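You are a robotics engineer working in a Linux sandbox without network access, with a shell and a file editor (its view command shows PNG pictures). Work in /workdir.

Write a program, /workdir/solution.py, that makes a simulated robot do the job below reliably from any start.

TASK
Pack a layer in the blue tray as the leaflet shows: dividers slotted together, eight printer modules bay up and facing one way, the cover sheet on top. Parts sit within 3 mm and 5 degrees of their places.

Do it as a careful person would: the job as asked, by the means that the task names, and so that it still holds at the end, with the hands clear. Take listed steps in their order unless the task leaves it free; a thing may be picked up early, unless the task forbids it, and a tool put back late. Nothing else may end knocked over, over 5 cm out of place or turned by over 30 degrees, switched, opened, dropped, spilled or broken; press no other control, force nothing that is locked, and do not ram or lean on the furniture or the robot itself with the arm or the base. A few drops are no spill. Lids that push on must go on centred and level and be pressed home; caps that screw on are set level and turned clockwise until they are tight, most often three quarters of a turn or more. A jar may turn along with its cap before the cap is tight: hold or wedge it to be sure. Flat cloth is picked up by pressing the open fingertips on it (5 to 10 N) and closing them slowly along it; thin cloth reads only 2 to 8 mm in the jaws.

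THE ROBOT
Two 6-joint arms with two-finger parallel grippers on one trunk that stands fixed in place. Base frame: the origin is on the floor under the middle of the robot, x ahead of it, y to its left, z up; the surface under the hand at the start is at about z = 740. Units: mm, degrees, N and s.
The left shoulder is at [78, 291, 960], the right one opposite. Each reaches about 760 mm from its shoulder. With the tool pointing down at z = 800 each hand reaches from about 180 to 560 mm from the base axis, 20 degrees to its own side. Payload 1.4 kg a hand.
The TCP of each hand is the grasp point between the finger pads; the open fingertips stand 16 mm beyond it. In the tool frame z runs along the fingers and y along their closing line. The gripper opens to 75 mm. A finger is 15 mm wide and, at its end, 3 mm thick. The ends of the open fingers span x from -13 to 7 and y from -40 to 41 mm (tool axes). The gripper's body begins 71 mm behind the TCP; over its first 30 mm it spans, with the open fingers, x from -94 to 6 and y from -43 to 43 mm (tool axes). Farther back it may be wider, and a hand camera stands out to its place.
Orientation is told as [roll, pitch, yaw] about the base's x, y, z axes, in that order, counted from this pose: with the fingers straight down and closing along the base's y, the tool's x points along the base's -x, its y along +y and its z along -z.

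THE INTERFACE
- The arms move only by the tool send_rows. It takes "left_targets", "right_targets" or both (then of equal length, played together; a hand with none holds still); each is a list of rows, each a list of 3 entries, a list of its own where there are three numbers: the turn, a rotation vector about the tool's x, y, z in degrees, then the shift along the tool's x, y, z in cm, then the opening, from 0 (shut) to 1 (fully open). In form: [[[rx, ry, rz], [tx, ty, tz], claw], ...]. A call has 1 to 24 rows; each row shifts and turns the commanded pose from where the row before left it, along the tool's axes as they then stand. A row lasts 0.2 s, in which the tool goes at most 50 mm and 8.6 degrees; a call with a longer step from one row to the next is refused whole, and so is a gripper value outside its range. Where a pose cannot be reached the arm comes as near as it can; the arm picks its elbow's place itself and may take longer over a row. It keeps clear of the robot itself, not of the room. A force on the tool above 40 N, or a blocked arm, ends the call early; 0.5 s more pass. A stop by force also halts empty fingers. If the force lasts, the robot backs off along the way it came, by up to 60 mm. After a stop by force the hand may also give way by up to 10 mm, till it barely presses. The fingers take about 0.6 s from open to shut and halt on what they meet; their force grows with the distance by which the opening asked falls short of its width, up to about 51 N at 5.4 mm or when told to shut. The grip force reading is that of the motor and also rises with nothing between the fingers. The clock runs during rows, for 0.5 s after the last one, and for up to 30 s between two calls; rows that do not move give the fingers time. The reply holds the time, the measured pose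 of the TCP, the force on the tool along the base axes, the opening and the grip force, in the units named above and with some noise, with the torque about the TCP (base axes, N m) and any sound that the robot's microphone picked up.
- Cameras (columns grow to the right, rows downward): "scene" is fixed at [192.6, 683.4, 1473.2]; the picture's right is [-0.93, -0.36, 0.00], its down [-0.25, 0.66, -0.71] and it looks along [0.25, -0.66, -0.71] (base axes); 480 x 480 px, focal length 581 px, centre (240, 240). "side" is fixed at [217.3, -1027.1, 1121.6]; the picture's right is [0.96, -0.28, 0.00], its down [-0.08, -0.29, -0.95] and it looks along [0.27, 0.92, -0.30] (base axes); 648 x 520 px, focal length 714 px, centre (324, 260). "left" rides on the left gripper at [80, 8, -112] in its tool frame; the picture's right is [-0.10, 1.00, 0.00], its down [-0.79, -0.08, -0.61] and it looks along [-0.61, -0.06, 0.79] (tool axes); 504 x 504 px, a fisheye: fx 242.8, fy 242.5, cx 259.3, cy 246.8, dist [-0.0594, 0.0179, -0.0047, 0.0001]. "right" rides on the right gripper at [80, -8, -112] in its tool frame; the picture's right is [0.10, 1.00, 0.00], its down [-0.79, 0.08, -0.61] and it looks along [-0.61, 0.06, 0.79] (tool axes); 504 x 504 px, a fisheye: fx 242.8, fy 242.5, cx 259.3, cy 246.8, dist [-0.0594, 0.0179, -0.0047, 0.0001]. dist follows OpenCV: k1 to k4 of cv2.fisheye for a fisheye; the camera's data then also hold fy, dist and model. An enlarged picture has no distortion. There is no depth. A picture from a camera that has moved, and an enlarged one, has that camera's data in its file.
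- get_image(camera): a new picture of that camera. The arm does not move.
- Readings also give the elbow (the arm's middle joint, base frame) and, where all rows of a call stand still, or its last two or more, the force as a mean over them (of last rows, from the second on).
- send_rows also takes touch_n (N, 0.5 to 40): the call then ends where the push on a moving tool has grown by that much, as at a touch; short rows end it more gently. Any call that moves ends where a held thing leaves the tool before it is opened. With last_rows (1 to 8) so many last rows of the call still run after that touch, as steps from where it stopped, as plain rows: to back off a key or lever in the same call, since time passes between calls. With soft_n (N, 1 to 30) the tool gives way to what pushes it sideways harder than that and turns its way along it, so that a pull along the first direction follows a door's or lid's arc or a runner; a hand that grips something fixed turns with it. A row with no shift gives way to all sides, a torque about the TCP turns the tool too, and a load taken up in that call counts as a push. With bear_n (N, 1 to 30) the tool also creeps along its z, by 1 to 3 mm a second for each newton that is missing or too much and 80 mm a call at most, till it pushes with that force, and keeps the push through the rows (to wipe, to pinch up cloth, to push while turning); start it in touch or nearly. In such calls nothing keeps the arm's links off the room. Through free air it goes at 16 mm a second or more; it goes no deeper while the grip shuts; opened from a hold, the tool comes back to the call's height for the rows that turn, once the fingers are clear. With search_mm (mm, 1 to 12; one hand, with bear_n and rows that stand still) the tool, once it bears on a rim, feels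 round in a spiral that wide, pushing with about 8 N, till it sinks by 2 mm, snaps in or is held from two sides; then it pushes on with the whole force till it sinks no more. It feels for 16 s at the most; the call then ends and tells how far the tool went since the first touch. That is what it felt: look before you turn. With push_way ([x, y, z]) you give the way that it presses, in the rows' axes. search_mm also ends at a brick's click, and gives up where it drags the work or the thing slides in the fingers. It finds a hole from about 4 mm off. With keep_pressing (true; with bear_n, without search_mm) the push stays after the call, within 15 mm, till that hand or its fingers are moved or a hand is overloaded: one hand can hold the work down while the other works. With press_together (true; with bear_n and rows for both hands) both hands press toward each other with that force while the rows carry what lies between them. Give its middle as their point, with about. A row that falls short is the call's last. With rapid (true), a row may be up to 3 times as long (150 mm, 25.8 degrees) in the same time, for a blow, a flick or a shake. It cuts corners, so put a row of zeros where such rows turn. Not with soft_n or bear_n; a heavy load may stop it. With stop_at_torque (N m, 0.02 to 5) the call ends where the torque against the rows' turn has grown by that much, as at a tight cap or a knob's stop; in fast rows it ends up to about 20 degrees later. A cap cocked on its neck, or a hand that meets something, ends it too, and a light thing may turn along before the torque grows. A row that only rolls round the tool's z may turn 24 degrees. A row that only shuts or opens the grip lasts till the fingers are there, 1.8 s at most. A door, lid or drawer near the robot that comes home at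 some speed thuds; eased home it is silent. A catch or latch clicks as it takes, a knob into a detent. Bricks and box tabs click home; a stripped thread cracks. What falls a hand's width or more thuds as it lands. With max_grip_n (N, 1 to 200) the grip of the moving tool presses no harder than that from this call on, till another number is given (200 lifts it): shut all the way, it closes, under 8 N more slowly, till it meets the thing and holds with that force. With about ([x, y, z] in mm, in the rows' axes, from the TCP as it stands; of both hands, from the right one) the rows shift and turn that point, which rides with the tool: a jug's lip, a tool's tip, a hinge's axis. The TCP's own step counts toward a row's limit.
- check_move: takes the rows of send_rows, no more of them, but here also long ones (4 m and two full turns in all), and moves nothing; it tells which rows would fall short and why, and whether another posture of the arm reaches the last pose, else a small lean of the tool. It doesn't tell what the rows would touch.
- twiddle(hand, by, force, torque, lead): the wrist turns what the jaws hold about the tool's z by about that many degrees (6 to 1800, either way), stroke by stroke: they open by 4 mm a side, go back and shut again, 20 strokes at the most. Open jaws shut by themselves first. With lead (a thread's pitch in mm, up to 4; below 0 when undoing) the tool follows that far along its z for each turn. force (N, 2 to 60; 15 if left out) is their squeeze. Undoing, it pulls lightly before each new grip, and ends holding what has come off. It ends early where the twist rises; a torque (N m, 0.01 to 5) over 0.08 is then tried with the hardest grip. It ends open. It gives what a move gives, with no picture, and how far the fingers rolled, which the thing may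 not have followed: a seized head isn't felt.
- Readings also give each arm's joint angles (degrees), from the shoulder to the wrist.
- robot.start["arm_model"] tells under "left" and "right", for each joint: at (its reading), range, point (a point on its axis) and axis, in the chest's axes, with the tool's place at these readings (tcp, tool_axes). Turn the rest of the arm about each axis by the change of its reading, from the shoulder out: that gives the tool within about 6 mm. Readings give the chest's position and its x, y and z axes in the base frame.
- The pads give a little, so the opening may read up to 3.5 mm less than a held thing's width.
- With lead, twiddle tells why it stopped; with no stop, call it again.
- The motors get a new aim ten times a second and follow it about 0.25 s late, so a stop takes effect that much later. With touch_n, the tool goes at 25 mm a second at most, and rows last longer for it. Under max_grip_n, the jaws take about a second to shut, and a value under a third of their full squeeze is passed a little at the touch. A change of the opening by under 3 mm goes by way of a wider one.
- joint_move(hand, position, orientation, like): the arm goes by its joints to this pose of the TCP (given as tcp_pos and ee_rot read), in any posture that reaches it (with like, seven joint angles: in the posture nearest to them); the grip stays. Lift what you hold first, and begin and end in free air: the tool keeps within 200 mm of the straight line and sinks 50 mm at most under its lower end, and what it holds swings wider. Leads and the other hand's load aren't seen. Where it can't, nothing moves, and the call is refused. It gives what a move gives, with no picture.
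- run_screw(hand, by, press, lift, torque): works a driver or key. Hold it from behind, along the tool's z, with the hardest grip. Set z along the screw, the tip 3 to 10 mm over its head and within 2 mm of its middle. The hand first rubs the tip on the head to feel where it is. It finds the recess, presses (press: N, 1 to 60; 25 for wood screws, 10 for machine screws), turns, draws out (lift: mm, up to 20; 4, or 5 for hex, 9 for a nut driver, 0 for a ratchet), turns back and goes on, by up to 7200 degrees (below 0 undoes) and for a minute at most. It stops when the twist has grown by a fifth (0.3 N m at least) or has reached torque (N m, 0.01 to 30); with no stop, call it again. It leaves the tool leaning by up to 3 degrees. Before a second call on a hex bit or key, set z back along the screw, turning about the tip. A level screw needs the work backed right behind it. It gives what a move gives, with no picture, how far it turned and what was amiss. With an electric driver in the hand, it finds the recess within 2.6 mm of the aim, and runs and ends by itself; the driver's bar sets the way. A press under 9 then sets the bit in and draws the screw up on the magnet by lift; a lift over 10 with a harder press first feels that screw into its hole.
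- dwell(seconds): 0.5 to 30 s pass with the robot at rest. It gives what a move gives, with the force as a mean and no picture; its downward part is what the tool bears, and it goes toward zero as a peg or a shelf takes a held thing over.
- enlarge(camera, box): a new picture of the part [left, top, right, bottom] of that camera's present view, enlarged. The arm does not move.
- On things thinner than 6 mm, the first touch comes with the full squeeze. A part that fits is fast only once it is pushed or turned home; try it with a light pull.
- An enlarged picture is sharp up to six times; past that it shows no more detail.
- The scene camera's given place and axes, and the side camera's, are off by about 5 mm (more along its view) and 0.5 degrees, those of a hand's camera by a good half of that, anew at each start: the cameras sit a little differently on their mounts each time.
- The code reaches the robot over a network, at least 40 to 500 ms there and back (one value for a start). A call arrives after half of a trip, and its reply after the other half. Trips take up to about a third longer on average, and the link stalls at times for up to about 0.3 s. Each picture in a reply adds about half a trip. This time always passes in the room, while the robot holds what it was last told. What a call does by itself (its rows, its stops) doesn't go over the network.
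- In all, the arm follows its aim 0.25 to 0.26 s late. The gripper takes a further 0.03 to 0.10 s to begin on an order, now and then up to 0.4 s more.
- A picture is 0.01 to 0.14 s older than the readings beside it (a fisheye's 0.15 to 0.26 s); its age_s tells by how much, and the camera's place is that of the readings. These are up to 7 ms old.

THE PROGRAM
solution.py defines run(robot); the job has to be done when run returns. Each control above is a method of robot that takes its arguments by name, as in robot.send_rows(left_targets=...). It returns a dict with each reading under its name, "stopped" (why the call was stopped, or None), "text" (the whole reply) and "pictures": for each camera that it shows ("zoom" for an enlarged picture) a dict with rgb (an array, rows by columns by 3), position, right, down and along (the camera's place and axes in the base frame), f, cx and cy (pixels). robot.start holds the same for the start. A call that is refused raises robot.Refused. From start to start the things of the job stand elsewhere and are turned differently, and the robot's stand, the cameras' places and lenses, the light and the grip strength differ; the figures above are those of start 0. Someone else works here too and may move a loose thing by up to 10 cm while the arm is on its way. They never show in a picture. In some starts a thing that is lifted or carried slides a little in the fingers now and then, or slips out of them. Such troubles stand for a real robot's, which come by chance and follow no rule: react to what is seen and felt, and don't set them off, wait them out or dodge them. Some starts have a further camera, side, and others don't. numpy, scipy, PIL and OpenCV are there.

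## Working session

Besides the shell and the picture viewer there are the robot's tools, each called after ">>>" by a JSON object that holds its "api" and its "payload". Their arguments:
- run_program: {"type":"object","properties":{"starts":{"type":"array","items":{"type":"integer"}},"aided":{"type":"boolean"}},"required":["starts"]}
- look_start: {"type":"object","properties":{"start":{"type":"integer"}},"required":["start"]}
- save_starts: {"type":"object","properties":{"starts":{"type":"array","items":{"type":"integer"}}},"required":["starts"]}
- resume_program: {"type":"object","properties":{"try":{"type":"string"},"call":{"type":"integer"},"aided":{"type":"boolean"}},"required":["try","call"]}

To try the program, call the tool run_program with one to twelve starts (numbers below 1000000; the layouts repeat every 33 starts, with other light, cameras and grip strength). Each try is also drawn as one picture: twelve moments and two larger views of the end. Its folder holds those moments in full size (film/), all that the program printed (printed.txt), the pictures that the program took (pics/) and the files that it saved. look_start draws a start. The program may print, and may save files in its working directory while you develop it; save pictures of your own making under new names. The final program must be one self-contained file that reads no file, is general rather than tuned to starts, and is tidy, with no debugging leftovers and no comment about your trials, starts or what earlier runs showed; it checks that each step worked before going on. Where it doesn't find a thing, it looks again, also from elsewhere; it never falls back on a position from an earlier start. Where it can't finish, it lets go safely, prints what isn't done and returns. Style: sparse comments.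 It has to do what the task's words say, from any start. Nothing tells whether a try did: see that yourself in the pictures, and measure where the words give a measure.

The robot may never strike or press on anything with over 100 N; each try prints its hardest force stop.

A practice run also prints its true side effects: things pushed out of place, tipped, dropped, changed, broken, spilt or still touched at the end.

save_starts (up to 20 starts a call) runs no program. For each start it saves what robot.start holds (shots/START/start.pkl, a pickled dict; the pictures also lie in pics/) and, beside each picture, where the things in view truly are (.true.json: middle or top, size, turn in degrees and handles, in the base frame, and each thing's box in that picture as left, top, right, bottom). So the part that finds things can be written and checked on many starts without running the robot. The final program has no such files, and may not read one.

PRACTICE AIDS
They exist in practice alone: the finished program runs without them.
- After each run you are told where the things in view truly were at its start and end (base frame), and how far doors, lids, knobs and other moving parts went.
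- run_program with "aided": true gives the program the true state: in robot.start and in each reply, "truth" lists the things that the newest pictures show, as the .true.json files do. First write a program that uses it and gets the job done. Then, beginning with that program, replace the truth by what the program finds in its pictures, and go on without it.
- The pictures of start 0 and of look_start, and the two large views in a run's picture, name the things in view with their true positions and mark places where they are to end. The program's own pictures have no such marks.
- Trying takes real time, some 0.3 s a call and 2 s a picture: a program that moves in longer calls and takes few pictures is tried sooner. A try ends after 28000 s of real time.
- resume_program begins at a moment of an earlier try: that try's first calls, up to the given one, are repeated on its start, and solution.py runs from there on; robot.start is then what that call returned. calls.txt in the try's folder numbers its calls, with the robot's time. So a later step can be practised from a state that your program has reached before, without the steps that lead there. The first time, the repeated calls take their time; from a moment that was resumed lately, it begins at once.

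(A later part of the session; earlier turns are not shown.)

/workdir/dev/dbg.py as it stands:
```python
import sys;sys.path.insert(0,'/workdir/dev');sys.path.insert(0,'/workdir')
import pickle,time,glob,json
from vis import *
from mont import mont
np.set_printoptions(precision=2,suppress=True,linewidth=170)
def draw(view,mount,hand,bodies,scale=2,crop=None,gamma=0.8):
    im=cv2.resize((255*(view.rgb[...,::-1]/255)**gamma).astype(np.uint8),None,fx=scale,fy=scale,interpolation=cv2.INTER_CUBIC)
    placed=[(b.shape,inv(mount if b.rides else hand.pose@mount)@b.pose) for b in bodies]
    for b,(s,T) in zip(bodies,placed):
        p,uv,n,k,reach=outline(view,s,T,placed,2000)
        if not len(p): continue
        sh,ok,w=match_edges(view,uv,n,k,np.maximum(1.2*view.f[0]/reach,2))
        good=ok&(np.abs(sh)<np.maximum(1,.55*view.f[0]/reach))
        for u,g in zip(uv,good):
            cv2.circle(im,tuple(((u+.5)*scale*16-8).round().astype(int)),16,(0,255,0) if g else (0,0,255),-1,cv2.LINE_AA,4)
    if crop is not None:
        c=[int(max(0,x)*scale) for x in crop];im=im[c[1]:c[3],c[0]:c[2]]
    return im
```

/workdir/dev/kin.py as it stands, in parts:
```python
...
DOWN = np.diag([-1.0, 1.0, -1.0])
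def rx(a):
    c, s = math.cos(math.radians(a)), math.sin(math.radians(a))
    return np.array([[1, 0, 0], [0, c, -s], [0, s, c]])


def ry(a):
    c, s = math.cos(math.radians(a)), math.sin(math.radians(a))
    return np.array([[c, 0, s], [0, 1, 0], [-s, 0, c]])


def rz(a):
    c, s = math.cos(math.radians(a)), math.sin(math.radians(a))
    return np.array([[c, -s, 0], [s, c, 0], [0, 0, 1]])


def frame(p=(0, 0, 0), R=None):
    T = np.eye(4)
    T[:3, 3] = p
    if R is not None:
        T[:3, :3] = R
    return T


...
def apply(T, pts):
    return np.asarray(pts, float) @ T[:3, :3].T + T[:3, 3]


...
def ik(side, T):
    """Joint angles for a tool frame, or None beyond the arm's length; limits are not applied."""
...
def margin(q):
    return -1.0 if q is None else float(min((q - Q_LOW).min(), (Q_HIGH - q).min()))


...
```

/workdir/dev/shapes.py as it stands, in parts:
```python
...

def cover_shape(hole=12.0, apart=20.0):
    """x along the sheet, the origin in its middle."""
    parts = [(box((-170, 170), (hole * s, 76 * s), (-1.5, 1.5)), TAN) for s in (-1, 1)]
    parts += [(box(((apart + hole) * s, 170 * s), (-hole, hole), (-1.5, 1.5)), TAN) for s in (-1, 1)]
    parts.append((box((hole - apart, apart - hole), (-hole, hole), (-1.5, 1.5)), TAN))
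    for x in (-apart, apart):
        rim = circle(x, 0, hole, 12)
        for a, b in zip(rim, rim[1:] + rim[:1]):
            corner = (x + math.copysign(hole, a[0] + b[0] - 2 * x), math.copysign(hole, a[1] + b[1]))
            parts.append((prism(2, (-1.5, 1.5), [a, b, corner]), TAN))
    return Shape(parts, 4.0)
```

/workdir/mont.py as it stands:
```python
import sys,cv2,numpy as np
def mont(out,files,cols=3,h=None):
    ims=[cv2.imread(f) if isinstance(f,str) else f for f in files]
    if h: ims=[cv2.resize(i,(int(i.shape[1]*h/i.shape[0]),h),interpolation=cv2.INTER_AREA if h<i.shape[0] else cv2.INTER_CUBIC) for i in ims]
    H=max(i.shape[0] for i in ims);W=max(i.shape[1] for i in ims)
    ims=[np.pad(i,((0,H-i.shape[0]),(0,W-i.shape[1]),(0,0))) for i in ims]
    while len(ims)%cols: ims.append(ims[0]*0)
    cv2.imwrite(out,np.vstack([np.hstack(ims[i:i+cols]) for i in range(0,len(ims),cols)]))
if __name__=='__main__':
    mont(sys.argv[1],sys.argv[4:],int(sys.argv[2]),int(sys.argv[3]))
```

View /workdir/m.png

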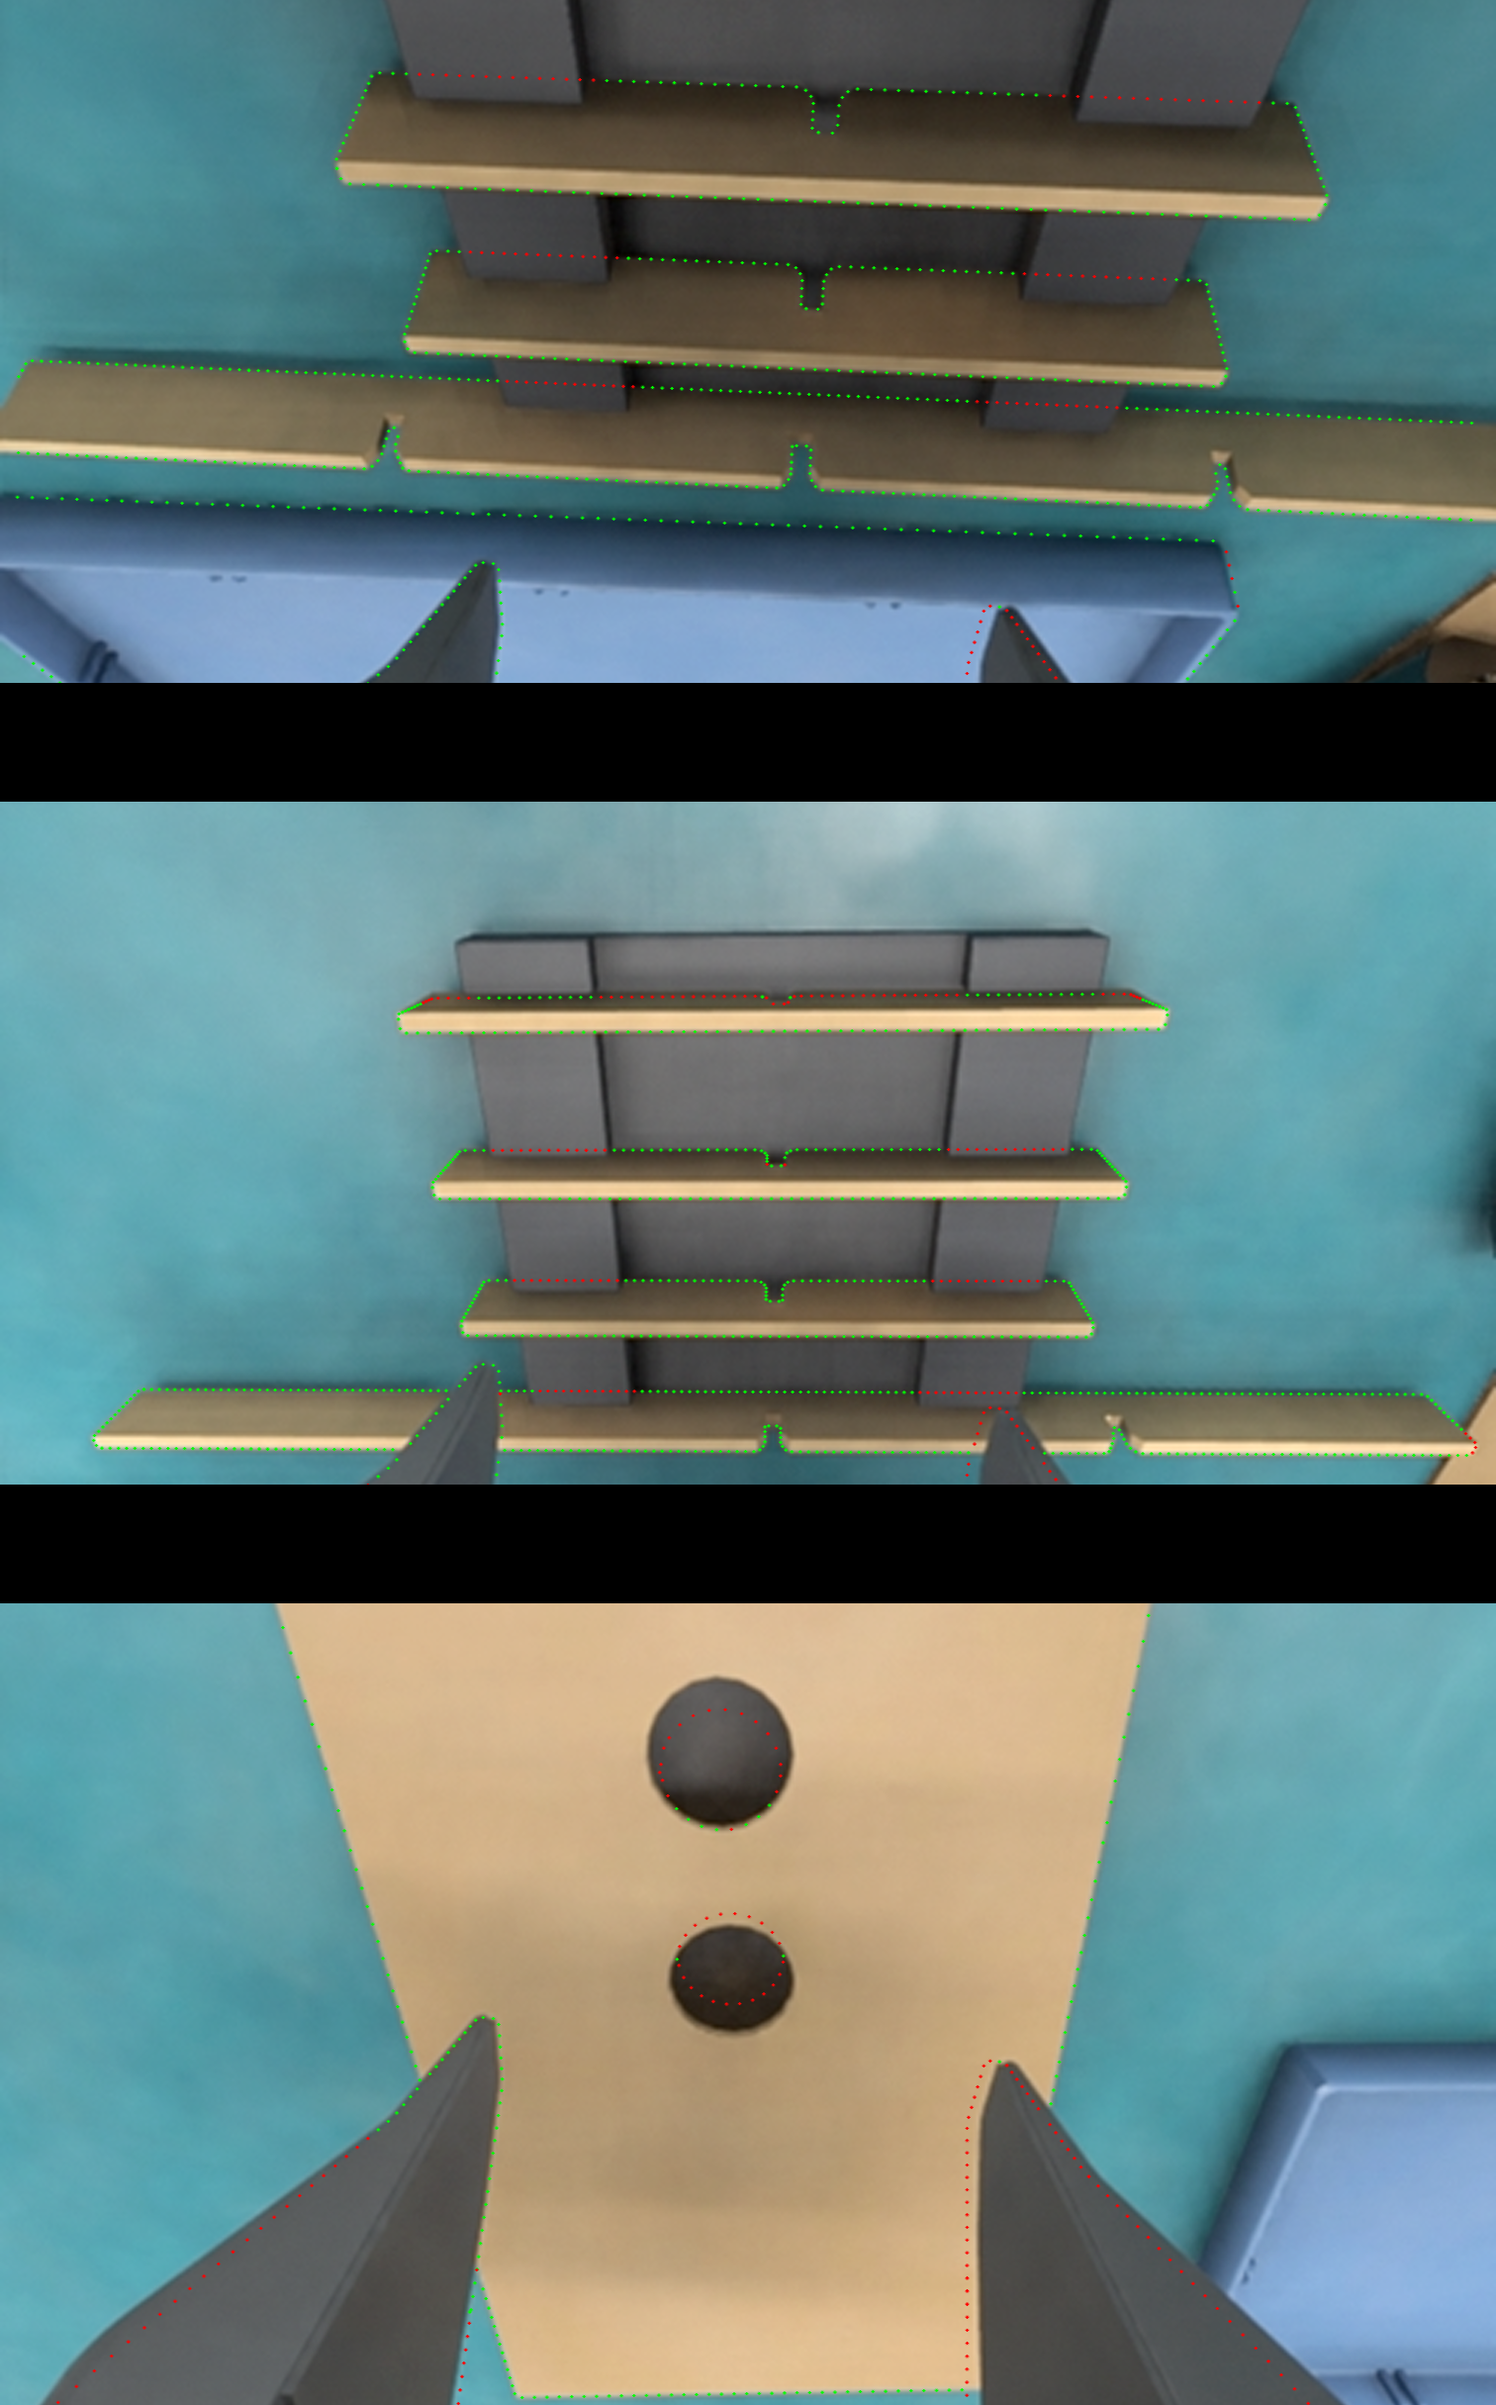

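```bash
cd /workdir; df -h . | tail -1; du -sh runs shots; ls runs/007_start0 runs/007_start0/pics | head -20; cat runs/007_start0/pics/$(ls runs/007_start0/pics | grep json | sed -n 7p); echo; head -c 600 runs/007_start0/calls.txt; echo; python - <<'EOF'
import pickle,numpy as np
for s in range(33):
    st=pickle.load(open(f'shots/{s}/start.pkl','rb'))
    import json,glob
    T={}
    for f in glob.glob(f'shots/{s}/pics/*.true.json'):
        d=json.load(open(f))
        for t in (d if isinstance(d,list) else d.get('things',d)):
            T[(t['name'],tuple(t.get('centre',[0])))]=t
    g=lambda n:[t for k,t in T.items() if n in k[0]]
    tr=g('layer tray')[0];lo=g('long div');co=g('cover');le=g('leaflet')
    f=lambda t:(' %4d %4d %4d'%(t[0]['centre'][0],t[0]['centre'][1],t[0]['yaw'])) if t else '    -    -    -'
    print('%2d'%s,'tray',f([tr]),' long',f(lo),' cover',f(co),' leaf',f(le),' L',np.round(st['left_tcp_pos']).astype(int),'R',np.round(st['right_tcp_pos']).astype(int))
EOF
```

```text
/dev/vda        252G  1.8G   80G   3% /
256M	runs
150M	shots
runs/007_start0:
calls.txt
film
film.png
left_log.pkl
pics
printed.txt
right_log.pkl
solution.py

runs/007_start0/pics:
000_left.json
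000_left.png
000_right.json
000_right.png
000_scene.json
000_scene.png
000_side.json
000_side.png
003_zoom.json
{"position": [217.3, -1027.1, 1121.6], "right": [0.9588, -0.2842, 0.0], "down": [-0.0849, -0.2863, -0.9544], "along": [0.2712, 0.915, -0.2987], "f": 3306.4, "cx": 180.5, "cy": 357.2, "age_s": 0.098}
1 3.1 s send_rows
2 4.3 s send_rows
3 4.5 s enlarge
4 4.9 s enlarge
5 8.4 s send_rows
6 9.6 s send_rows
7 9.8 s enlarge
8 10.2 s enlarge
9 12.8 s send_rows
10 13.1 s enlarge
11 17.0 s send_rows
12 19.3 s send_rows
13 20.5 s send_rows
14 20.7 s get_image
15 21.1 s enlarge
16 22.4 s send_rows
17 24.1 s send_rows
18 25.3 s send_rows
19 25.5 s get_image
20 25.9 s enlarge
21 27.1 s send_rows
22 29.5 s send_rows
23 30.6 s send_rows
24 30.9 s get_image
25 31.2 s enlarge
26 32.5 s send_rows
27 34.8 s send_rows
28 36.0 s send_rows
29 36.2 s get_image
30 36.6 s enlarge
31 37.8 s send_rows
32 40.0 s send
 0 tray   477 -142   96  long   355  -94  -85  cover   374 -471    7  leaf     -    -    -  L [ 295  161 1021] R [ 305 -136  978]
 1 tray   484  -74  -97  long   353 -131  -90  cover   394 -411   -8  leaf     -    -    -  L [300 557 956] R [322 -84 956]
 2 tray   406 -286  -93  long   285 -263  -84  cover   354 -567    4  leaf     -    -    -  L [275  -6 956] R [ 277 -322 1032]
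 3 tray   597 -109   97  long   471  -91  -91  cover   498 -409   -6  leaf     -    -    -  L [278 179 994] R [ 280 -439  954]
 4 tray   470  -78  -85  long   339  -72  -86  cover   398 -379  -10  leaf     -    -    -  L [354 266 955] R [ 293 -413  955]
 5 tray   531 -193   92  long   402 -166  -82  cover   447 -440   -6  leaf     -    -    -  L [359 169 956] R [ 307 -128  956]
 6 tray   580 -295  -88  long   467 -294  -94  cover   486 -608   -4  leaf     -    -    -  L [305 381 951] R [ 270 -288  954]
 7 tray   531 -115  -97  long   401  -81  -97  cover   470 -393    4  leaf     -    -    -  L [347 190 955] R [ 275 -442  999]
 8 tray   474 -207  -88  long   356 -228  -88  cover   353 -526  -16  leaf     -    -    -  L [324  83 956] R [ 325 -224  955]
 9 tray   544 -192  -90  long   422 -205  -95  cover   477 -532    7  leaf     -    -    -  L [331 520 956] R [ 325 -527  956]
10 tray   606 -109 -101  long   433  -44  -89  cover   546 -420    4  leaf     -    -    -  L [246 480 956] R [ 306 -134  956]
11 tray   480 -314   86  long   331 -315  -84  cover   411 -597    6  leaf     -    -    -  L [305 389 953] R [ 284 -274  979]
12 tray   521 -237  -99  long   393 -215  -89  cover   385 -515    2  leaf     -    -    -  L [275 443 994] R [ 288 -167 1003]
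13 tray   477 -126   92  long   355 -141  -96  cover   349 -452   -4  leaf     -    -    -  L [358 167 956] R [ 317 -101  956]
14 tray   409  -57  -90  long   304  -77  -89  cover   330 -362    5  leaf     -    -    -  L [328 219 996] R [ 316 -108  955]
15 tray   581 -266  -91  long   422 -257  -91  cover   483 -549   -4  leaf     -    -    -  L [283 427 954] R [ 296 -155 1005]
16 tray   482 -254  -87  long   352 -284  -84  cover   450 -571   -7  leaf     -    -    -  L [290 416 952] R [ 343 -247  955]
17 tray   608 -263   97  long   458 -277  -99  cover   608 -561    1  leaf     -    -    -  L [297 411 953] R [ 320 -229  956]
18 tray   488 -141 -108  long   332 -190  -95  cover   349 -463   -2  leaf     -    -    -  L [308 134 976] R [ 306 -134  955]
19 tray   504 -300  -85  long   390 -280  -90  cover   448 -608    8  leaf     -    -    -  L [272 -16 958] R [ 349 -286  955]
20 tray   470 -110  -90  long   330 -124  -86  cover   440 -458    6  leaf     -    -    -  L [336 207 955] R [265 -56 955]
21 tray   417  -77  -93  long   264  -76  -92  cover   445 -427    6  leaf     -    -    -  L [ 292  162 1016] R [270 -54 955]
22 tray   431 -206  -76  long   290 -180  -90  cover   317 -516   -9  leaf     -    -    -  L [268  67 982] R [ 332 -213  956]
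23 tray   479 -150  -78  long   332 -195  -99  cover   358 -468    0  leaf     -    -    -  L [303 142 983] R [318 -92 955]
24 tray   462 -116  -82  long   326 -135  -89  cover   355 -463  -15  leaf     -    -    -  L [359 166 956] R [265 -58 956]
25 tray   450 -280  -90  long   326 -293  -99  cover   343 -609   -8  leaf     -    -    -  L [304 392 982] R [ 349 -362  955]
26 tray   480  -84   97  long   354 -108  -86  cover   425 -401    0  leaf     -    -    -  L [338 204 956] R [ 282 -432  952]
27 tray   529 -292  -97  long   362 -327  -90  cover   436 -625  -10  leaf     -    -    -  L [301 393 978] R [ 336 -261 1014]
28 tray   550 -178  -91  long   420 -159  -89  cover   467 -491    0  leaf     -    -    -  L [314 110 956] R [ 264 -463 1018]
29 tray   514 -168  -77  long   359 -122  -92  cover   376 -440    2  leaf     -    -    -  L [291 168 985] R [ 357 -168  956]
30 tray   560 -128  -87  long   446 -137  -92  cover   493 -405   -1  leaf     -    -    -  L [378 204 955] R [ 271 -453 1016]
31 tray   421 -251  -85  long   297 -270  -92  cover   355 -550    4  leaf     -    -    -  L [274  30 956] R [ 301 -294  954]
32 tray   518  -78  -96  long   378  -62  -92  cover   445 -387   -2  leaf     -    -    -  L [321 229 955] R [ 315 -109  987]
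```

```bash
cd /workdir; cat > dev/layouts.py <<'EOF'
import json,glob
def layout(s):
    T={}
    for f in glob.glob(f'/workdir/shots/{s}/pics/*.true.json'):
        d=json.load(open(f))
        for t in (d if isinstance(d,list) else d.get('things',d)):
            T[(t['name'],tuple(t.get('centre',[0])))]=t
    return lambda n:[t for k,t in T.items() if n in k[0]]
EOF
cat > dev/t.py <<'EOF'
from dbg import *
from layouts import layout
def mg(side,T):
    m=9e9
    for dz in (0,45):
        q=ik(side,frame([0,0,dz])@T)
        if q is None: return -1
        m=min(m,margin(q)-3,q[2]-26)
    return m
def tilts(side,p,yaw,lean=0): return [t for t in range(-60,61,5) if mg(side,frame(p,rz(yaw)@ry(-t)@rx(lean)@DOWN))>0]
def best(l): return min(l,key=abs) if l else None
f=lambda v:'  .' if v is None else '%3d'%v
for s in range(33):
    g=layout(s);tr=g('layer tray')[0];yaw=(tr['yaw']+90+90)%180-90;T=frame(tr['centre'],rz(yaw))
    lo=g('long div')[0];ly=(lo['yaw']+180)%180-90;co=g('cover')[0]
    out='%2d long'%s
    for fl in(90,-90): out+=f(best(sorted(set(tilts('right',apply(T,[0,0,15]),yaw+fl))&set(tilts('right',np.add(lo['centre'],[0,0,15]),ly+fl)))))
    out+=' short'
    for y in(-82,0,82): out+=f(best(tilts('right',apply(T,[0,y,15]),yaw)))
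    out+=' cover'
    for fl in(90,-90): out+=f(best(sorted(set(tilts('right',apply(T,[0,0,40]),yaw))&set(tilts('right',np.add(co['centre'],[0,0,12]),co['yaw']+fl)))))
    out+=' far'
    for x in (35,-35):
        for y in(-123,-41,41,123): out+=f(best(tilts('right',apply(T,[x,y,25]),yaw)))+'/'+f(best(tilts('left',apply(T,[x,y,25]),yaw))).strip().ljust(2)
        out+=' |'
    out+=' hard:'
    for m in g('printer module'):
        b=[best(tilts(sd,np.add(m['centre'],[0,0,20]),m['yaw']+fl)) for sd in('left','right') for fl in(90,-90)]
        b=[abs(x) for x in b if x is not None]
        if not b or min(b)>25: out+=' (%d,%d,%d:%s)'%(*m['centre'][:2],m['yaw'],min(b) if b else None)
    print(out)
EOF
python dev/t.py
```

```text
 0 long  0  0 short  0  0  0 cover  .  0 far  0/.   0/.   5/40 15/20 |  0/.   0/60  0/25  0/0  | hard: (733,141,114:None)
 1 long  0-25 short  0  0 15 cover  0  0 far  0/60  5/40 15/25 35/15 |  0/45  0/25  0/10 20/0  | hard: (712,169,173:None)
 2 long  0  0 short  0  0  0 cover  .  0 far  0/.   0/.   0/.   0/40 |  0/.   0/.   0/60  0/25 | hard: (544,78,162:40)
 3 long  .  . short 20 25 30 cover 25 25 far 30/.  30/.  35/60 45/40 | 15/.  15/.  20/45 25/25 | hard: (720,357,-18:None) (746,178,-120:60)
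 4 long  0-15 short  0  0  5 cover  0  0 far  0/.   5/45 10/25 20/5  |  0/.   0/30  0/5   5/0  | hard: (625,201,-33:30)
 5 long  0  0 short  0  5 10 cover  5  5 far 10/.  10/.  15/.  20/45 |  0/.   0/.   0/50  5/30 | hard: (632,342,-19:30) (649,189,14:None)
 6 long  0  0 short 15 10 15 cover  . 15 far 25/.  20/.  20/.  25/.  | 10/.   5/.   5/.   5/.  | hard: (744,95,11:None) (648,-67,74:45)
 7 long  5  . short  0 10 20 cover 10 10 far  5/.  10/60 20/45 35/30 |  0/.   0/45  5/30 20/15 | hard: (707,308,122:45)
 8 long  0  0 short  0  0  0 cover  0  0 far  0/.   0/.   0/60  5/35 |  0/.   0/.   0/45  0/20 | hard: (661,89,133:60)
 9 long  0  0 short  5  5 10 cover  .  5 far 10/.  15/.  15/.  25/45 |  0/.   0/.   0/50 10/30 | hard: (720,216,60:50)
10 long 40-20 short 15 25 40 cover  . 30 far 20/.  30/.  40/60 60/50 |  5/.  15/55 25/40 45/35 | hard: (768,282,-1:None) (667,170,-180:None)
11 long  0  0 short  0  0  0 cover  .  0 far  0/.   0/.   0/.   0/.  |  0/.   0/.   0/.   0/50 | hard: (696,124,73:45) (635,-4,148:45)
12 long  0  0 short  0  0  5 cover  .  0 far  5/.   5/.  10/.  20/50 |  0/.   0/.   0/55  0/35 | hard: (706,49,118:None)
13 long  0-10 short  0  0  5 cover  0  0 far  0/.   0/60  5/35 15/20 |  0/.   0/45  0/20  0/0  | hard: (758,164,175:None) (610,144,-29:None)
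14 long  0-30 short  0  0  0 cover  0  0 far  0/50  0/25  0/5  15/0  |  0/35  0/5   0/0   0/0  | hard: (648,288,-166:None) (615,175,164:None)
15 long  5  0 short 10 10 15 cover  . 15 far 20/.  20/.  20/.  25/.  |  5/.   5/.   5/.  10/55 | hard: (559,8,-54:30) (753,37,55:None) (746,207,96:55)
16 long  0  0 short  0  0  0 cover  0  0 far  0/.   0/.   0/.   5/50 |  0/.   0/.   0/.   0/35 | hard:
17 long  .  . short 20 20 20 cover  .  . far 30/.  30/.  25/.  30/.  | 15/.  10/.  10/.  15/.  | hard: (625,260,-145:30) (744,99,168:None)
18 long  0  . short  0  0 10 cover  0  0 far  0/.   0/50 10/40 25/30 |  0/55  0/35  0/25 10/15 | hard: (651,216,-117:30)
19 long  0  0 short  0  0  0 cover  .  5 far 10/.   5/.   0/.   5/.  |  0/.   0/.   0/.   0/55 | hard: (759,57,127:None) (621,-23,-158:50)
20 long  0  0 short  0  0  5 cover  0  0 far  0/.   0/50  5/30 20/15 |  0/.   0/35  0/15  0/0  | hard: (684,197,-137:45)
21 long  0  . short  0  0  0 cover  0  0 far  0/55  0/30  0/10 15/0  |  0/40  0/15  0/0   0/0  | hard:
22 long  0  0 short  0  0  0 cover  0  0 far  0/.   0/.   0/60  0/20 |  0/.   0/.   0/60  0/0  | hard:
23 long  0  0 short  0  0  0 cover  0  0 far  5/.   0/.   5/45 10/20 |  0/.   0/.   0/30  0/0  | hard:
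24 long  0  0 short  0  0  0 cover  0  0 far  0/.   0/60  5/30 15/10 |  0/.   0/45  0/15  0/0  | hard: (689,164,-145:50)
25 long  0  0 short  0  0  0 cover  .  0 far  0/.   0/.   0/.   0/50 |  0/.   0/.   0/.   0/35 | hard:
26 long  0  0 short  0  0 10 cover  0  0 far  5/.   5/50 10/25 20/10 |  0/.   0/35  0/10  5/0  | hard: (705,238,-166:None)
27 long  0  0 short  0  0  5 cover  .  5 far 10/.  10/.  10/.  15/.  |  0/.   0/.   0/.   0/50 | hard: (758,32,-51:None) (582,12,101:35)
28 long  0  0 short  5 10 15 cover 10 10 far 15/.  15/.  20/.  30/45 |  0/.   0/.   5/50 10/30 | hard: (655,79,113:50) (697,262,178:None)
29 long  0 -5 short  0  0  5 cover  0  0 far 10/.  10/.  10/60 15/30 |  0/.   0/.   0/50  0/15 | hard: (663,332,-37:45) (575,138,169:60)
30 long 15  0 short 10 15 20 cover 15 15 far 20/.  20/.  25/55 35/35 |  0/.   5/.  10/40 20/20 | hard: (658,125,-103:35) (712,355,-47:55) (766,171,-36:None)
31 long  0  0 short  0  0  0 cover  .  0 far  0/.   0/.   0/.   0/35 |  0/.   0/.   0/60  0/20 | hard:
32 long  5-35 short  0 10 25 cover 10 10 far  5/.  10/50 25/35 40/25 |  0/55  0/35  5/20 25/10 | hard: (624,263,-3:None)
```

```bash
cd /workdir; (cd /workdir; PYTHONPATH=dev python dev/kinfit.py | grep -E "off|rms" | cut -c1-260); ls runs/007_start0/pics | grep zoom.png | head -8; python -c "
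from dev.dbg import *
fs=sorted(glob.glob('runs/007_start0/pics/*zoom.png'))[:6]
ims=[(255*(cv2.imread(f)/255)**.6).astype(np.uint8) for f in fs]
mont('m.png',ims,3,400)
for e in pickle.load(open('runs/007_start0/right_log.pkl','rb'))[0]: print(e['cam'],e['read']['right_tcp_pos'],e['read']['right_ee_rot'],e['pic']['f'],e['pic']['rgb'].shape)
"
```

```text
003_zoom.png
004_zoom.png
008_zoom.png
009_zoom.png
011_zoom.png
017_zoom.png
023_zoom.png
029_zoom.png
side [400.0, -498.3, 952.2] [-16.8, -0.7, -19.4] 3306.4 (520, 648, 3)
side [400.0, -498.3, 952.2] [-16.8, -0.7, -19.4] 1157.2 (520, 648, 3)
side [399.9, -498.2, 945.3] [-1.3, -16.9, -108.2] 3306.4 (520, 648, 3)
side [399.9, -498.2, 945.3] [-1.3, -16.9, -108.2] 1157.2 (520, 648, 3)
side [400.0, -498.3, 945.7] [-1.1, -16.9, -108.3] 3306.4 (520, 648, 3)Traceback (most recent call last):
  File "/workdir/dev/kinfit.py", line 1, in <module>
    from dbg import *
  File "/workdir/dev/dbg.py", line 3, in <module>
    from vis import *
  File "/workdir/dev/vis.py", line 1, in <module>
    from kin import *  # dev
    ^^^^^^^^^^^^^^^^^
  File "/workdir/dev/kin.py", line 3, in <module>
    import cv2
ModuleNotFoundError: No module named 'cv2'
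```

View /workdir/m.png

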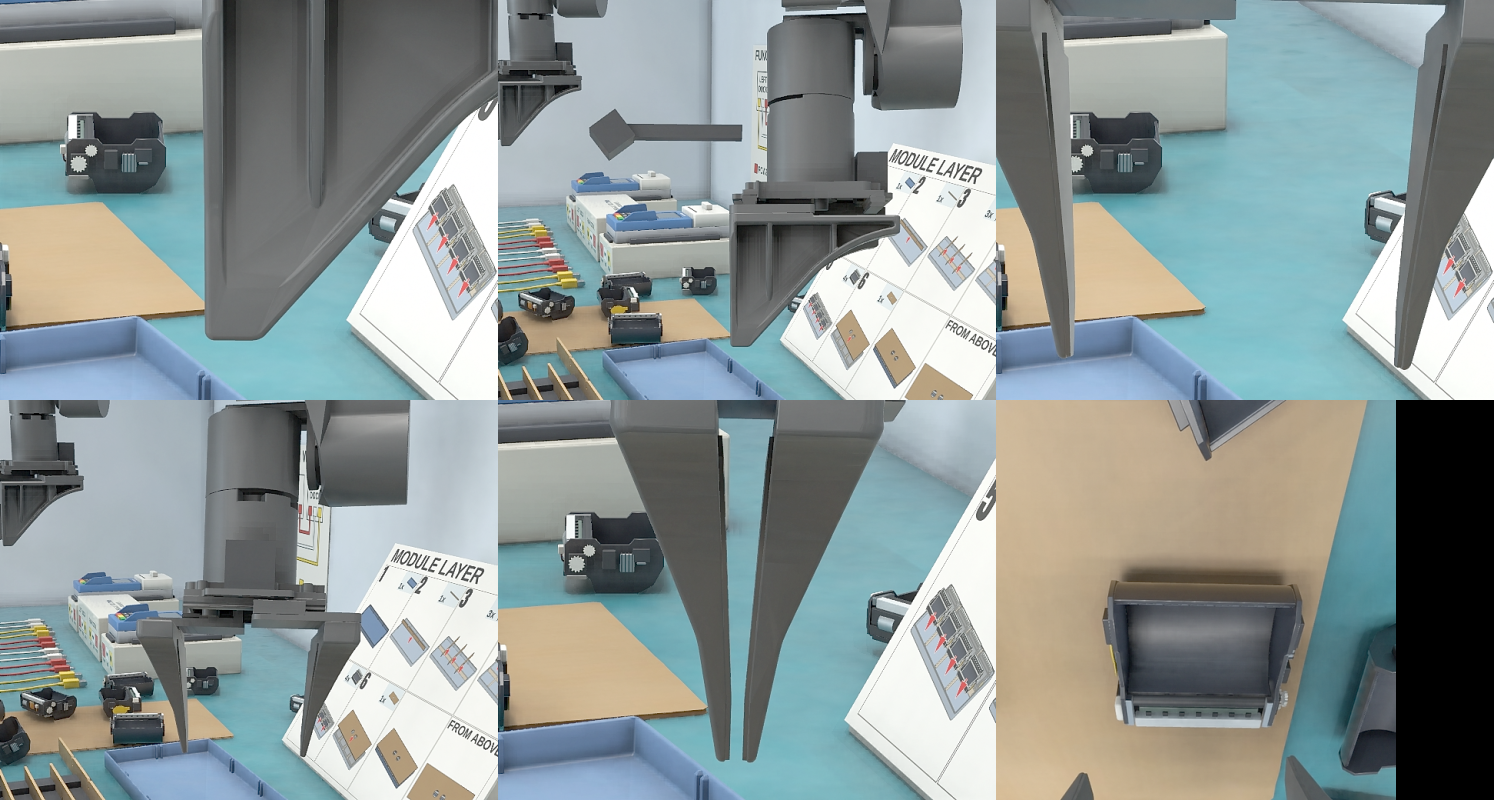

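```bash
cd /workdir; python dev/kinfit.py | grep -E "off|rms" | cut -c1-260; sed -i 's/^def cover_shape(hole=12.0, apart=20.0)/def cover_shape(hole=14.0, apart=24.0)/' dev/shapes.py
```

```text
0 24 off [ 0.4  -1.41  1.32 -1.52 -1.   -0.54] comp [ 0.    0.04  0.07  0.38 -0.37 -0.15] play [ 0.13 -0.08  0.07  0.01  0.16  0.04] mount [-2.57 -0.51  2.7   0.25 -0.02  0.05]
   rms [0.73 0.76 0.91 0.21 0.28 0.14] max [1.48 2.36 2.28 0.49 0.58 0.3 ]
1 24 off [ 1.   -1.52  1.55 -2.12 -1.79  0.38] comp [0.   0.06 0.03 0.03 0.11 0.21] play [ 0.12 -0.08  0.08  0.05  0.1   0.05] mount [ 2.81 -0.64 -2.67 -0.02 -0.36 -0.02]
   rms [0.93 0.76 0.8  0.29 0.24 0.11] max [2.22 1.89 1.8  0.97 0.74 0.26]
2 22 off [-0.08 -1.75  1.13 -1.42 -0.46 -1.44] comp [-0.    0.07  0.06  0.4  -0.29 -0.1 ] play [ 0.11 -0.08  0.07  0.04  0.12  0.04] mount [-2.58  0.28 -0.51  0.33 -0.08  0.07]
   rms [1.14 1.01 1.21 0.5  0.32 0.11] max [3.1  2.99 4.17 1.73 0.63 0.32]
5 7 off [ 0.52  0.69 -0.81  0.73 -2.22  0.6 ] comp [ 0.    0.01  0.05  0.59 -0.45 -0.1 ] play [ 0.07  0.05 -0.06  0.05  0.05  0.15] mount [ 0.15 -2.88  1.14 -0.06  0.17 -0.03]
   rms [1.51 1.33 4.17 0.74 0.75 0.11] max [ 3.92  2.56 10.91  2.03  1.87  0.23]
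```

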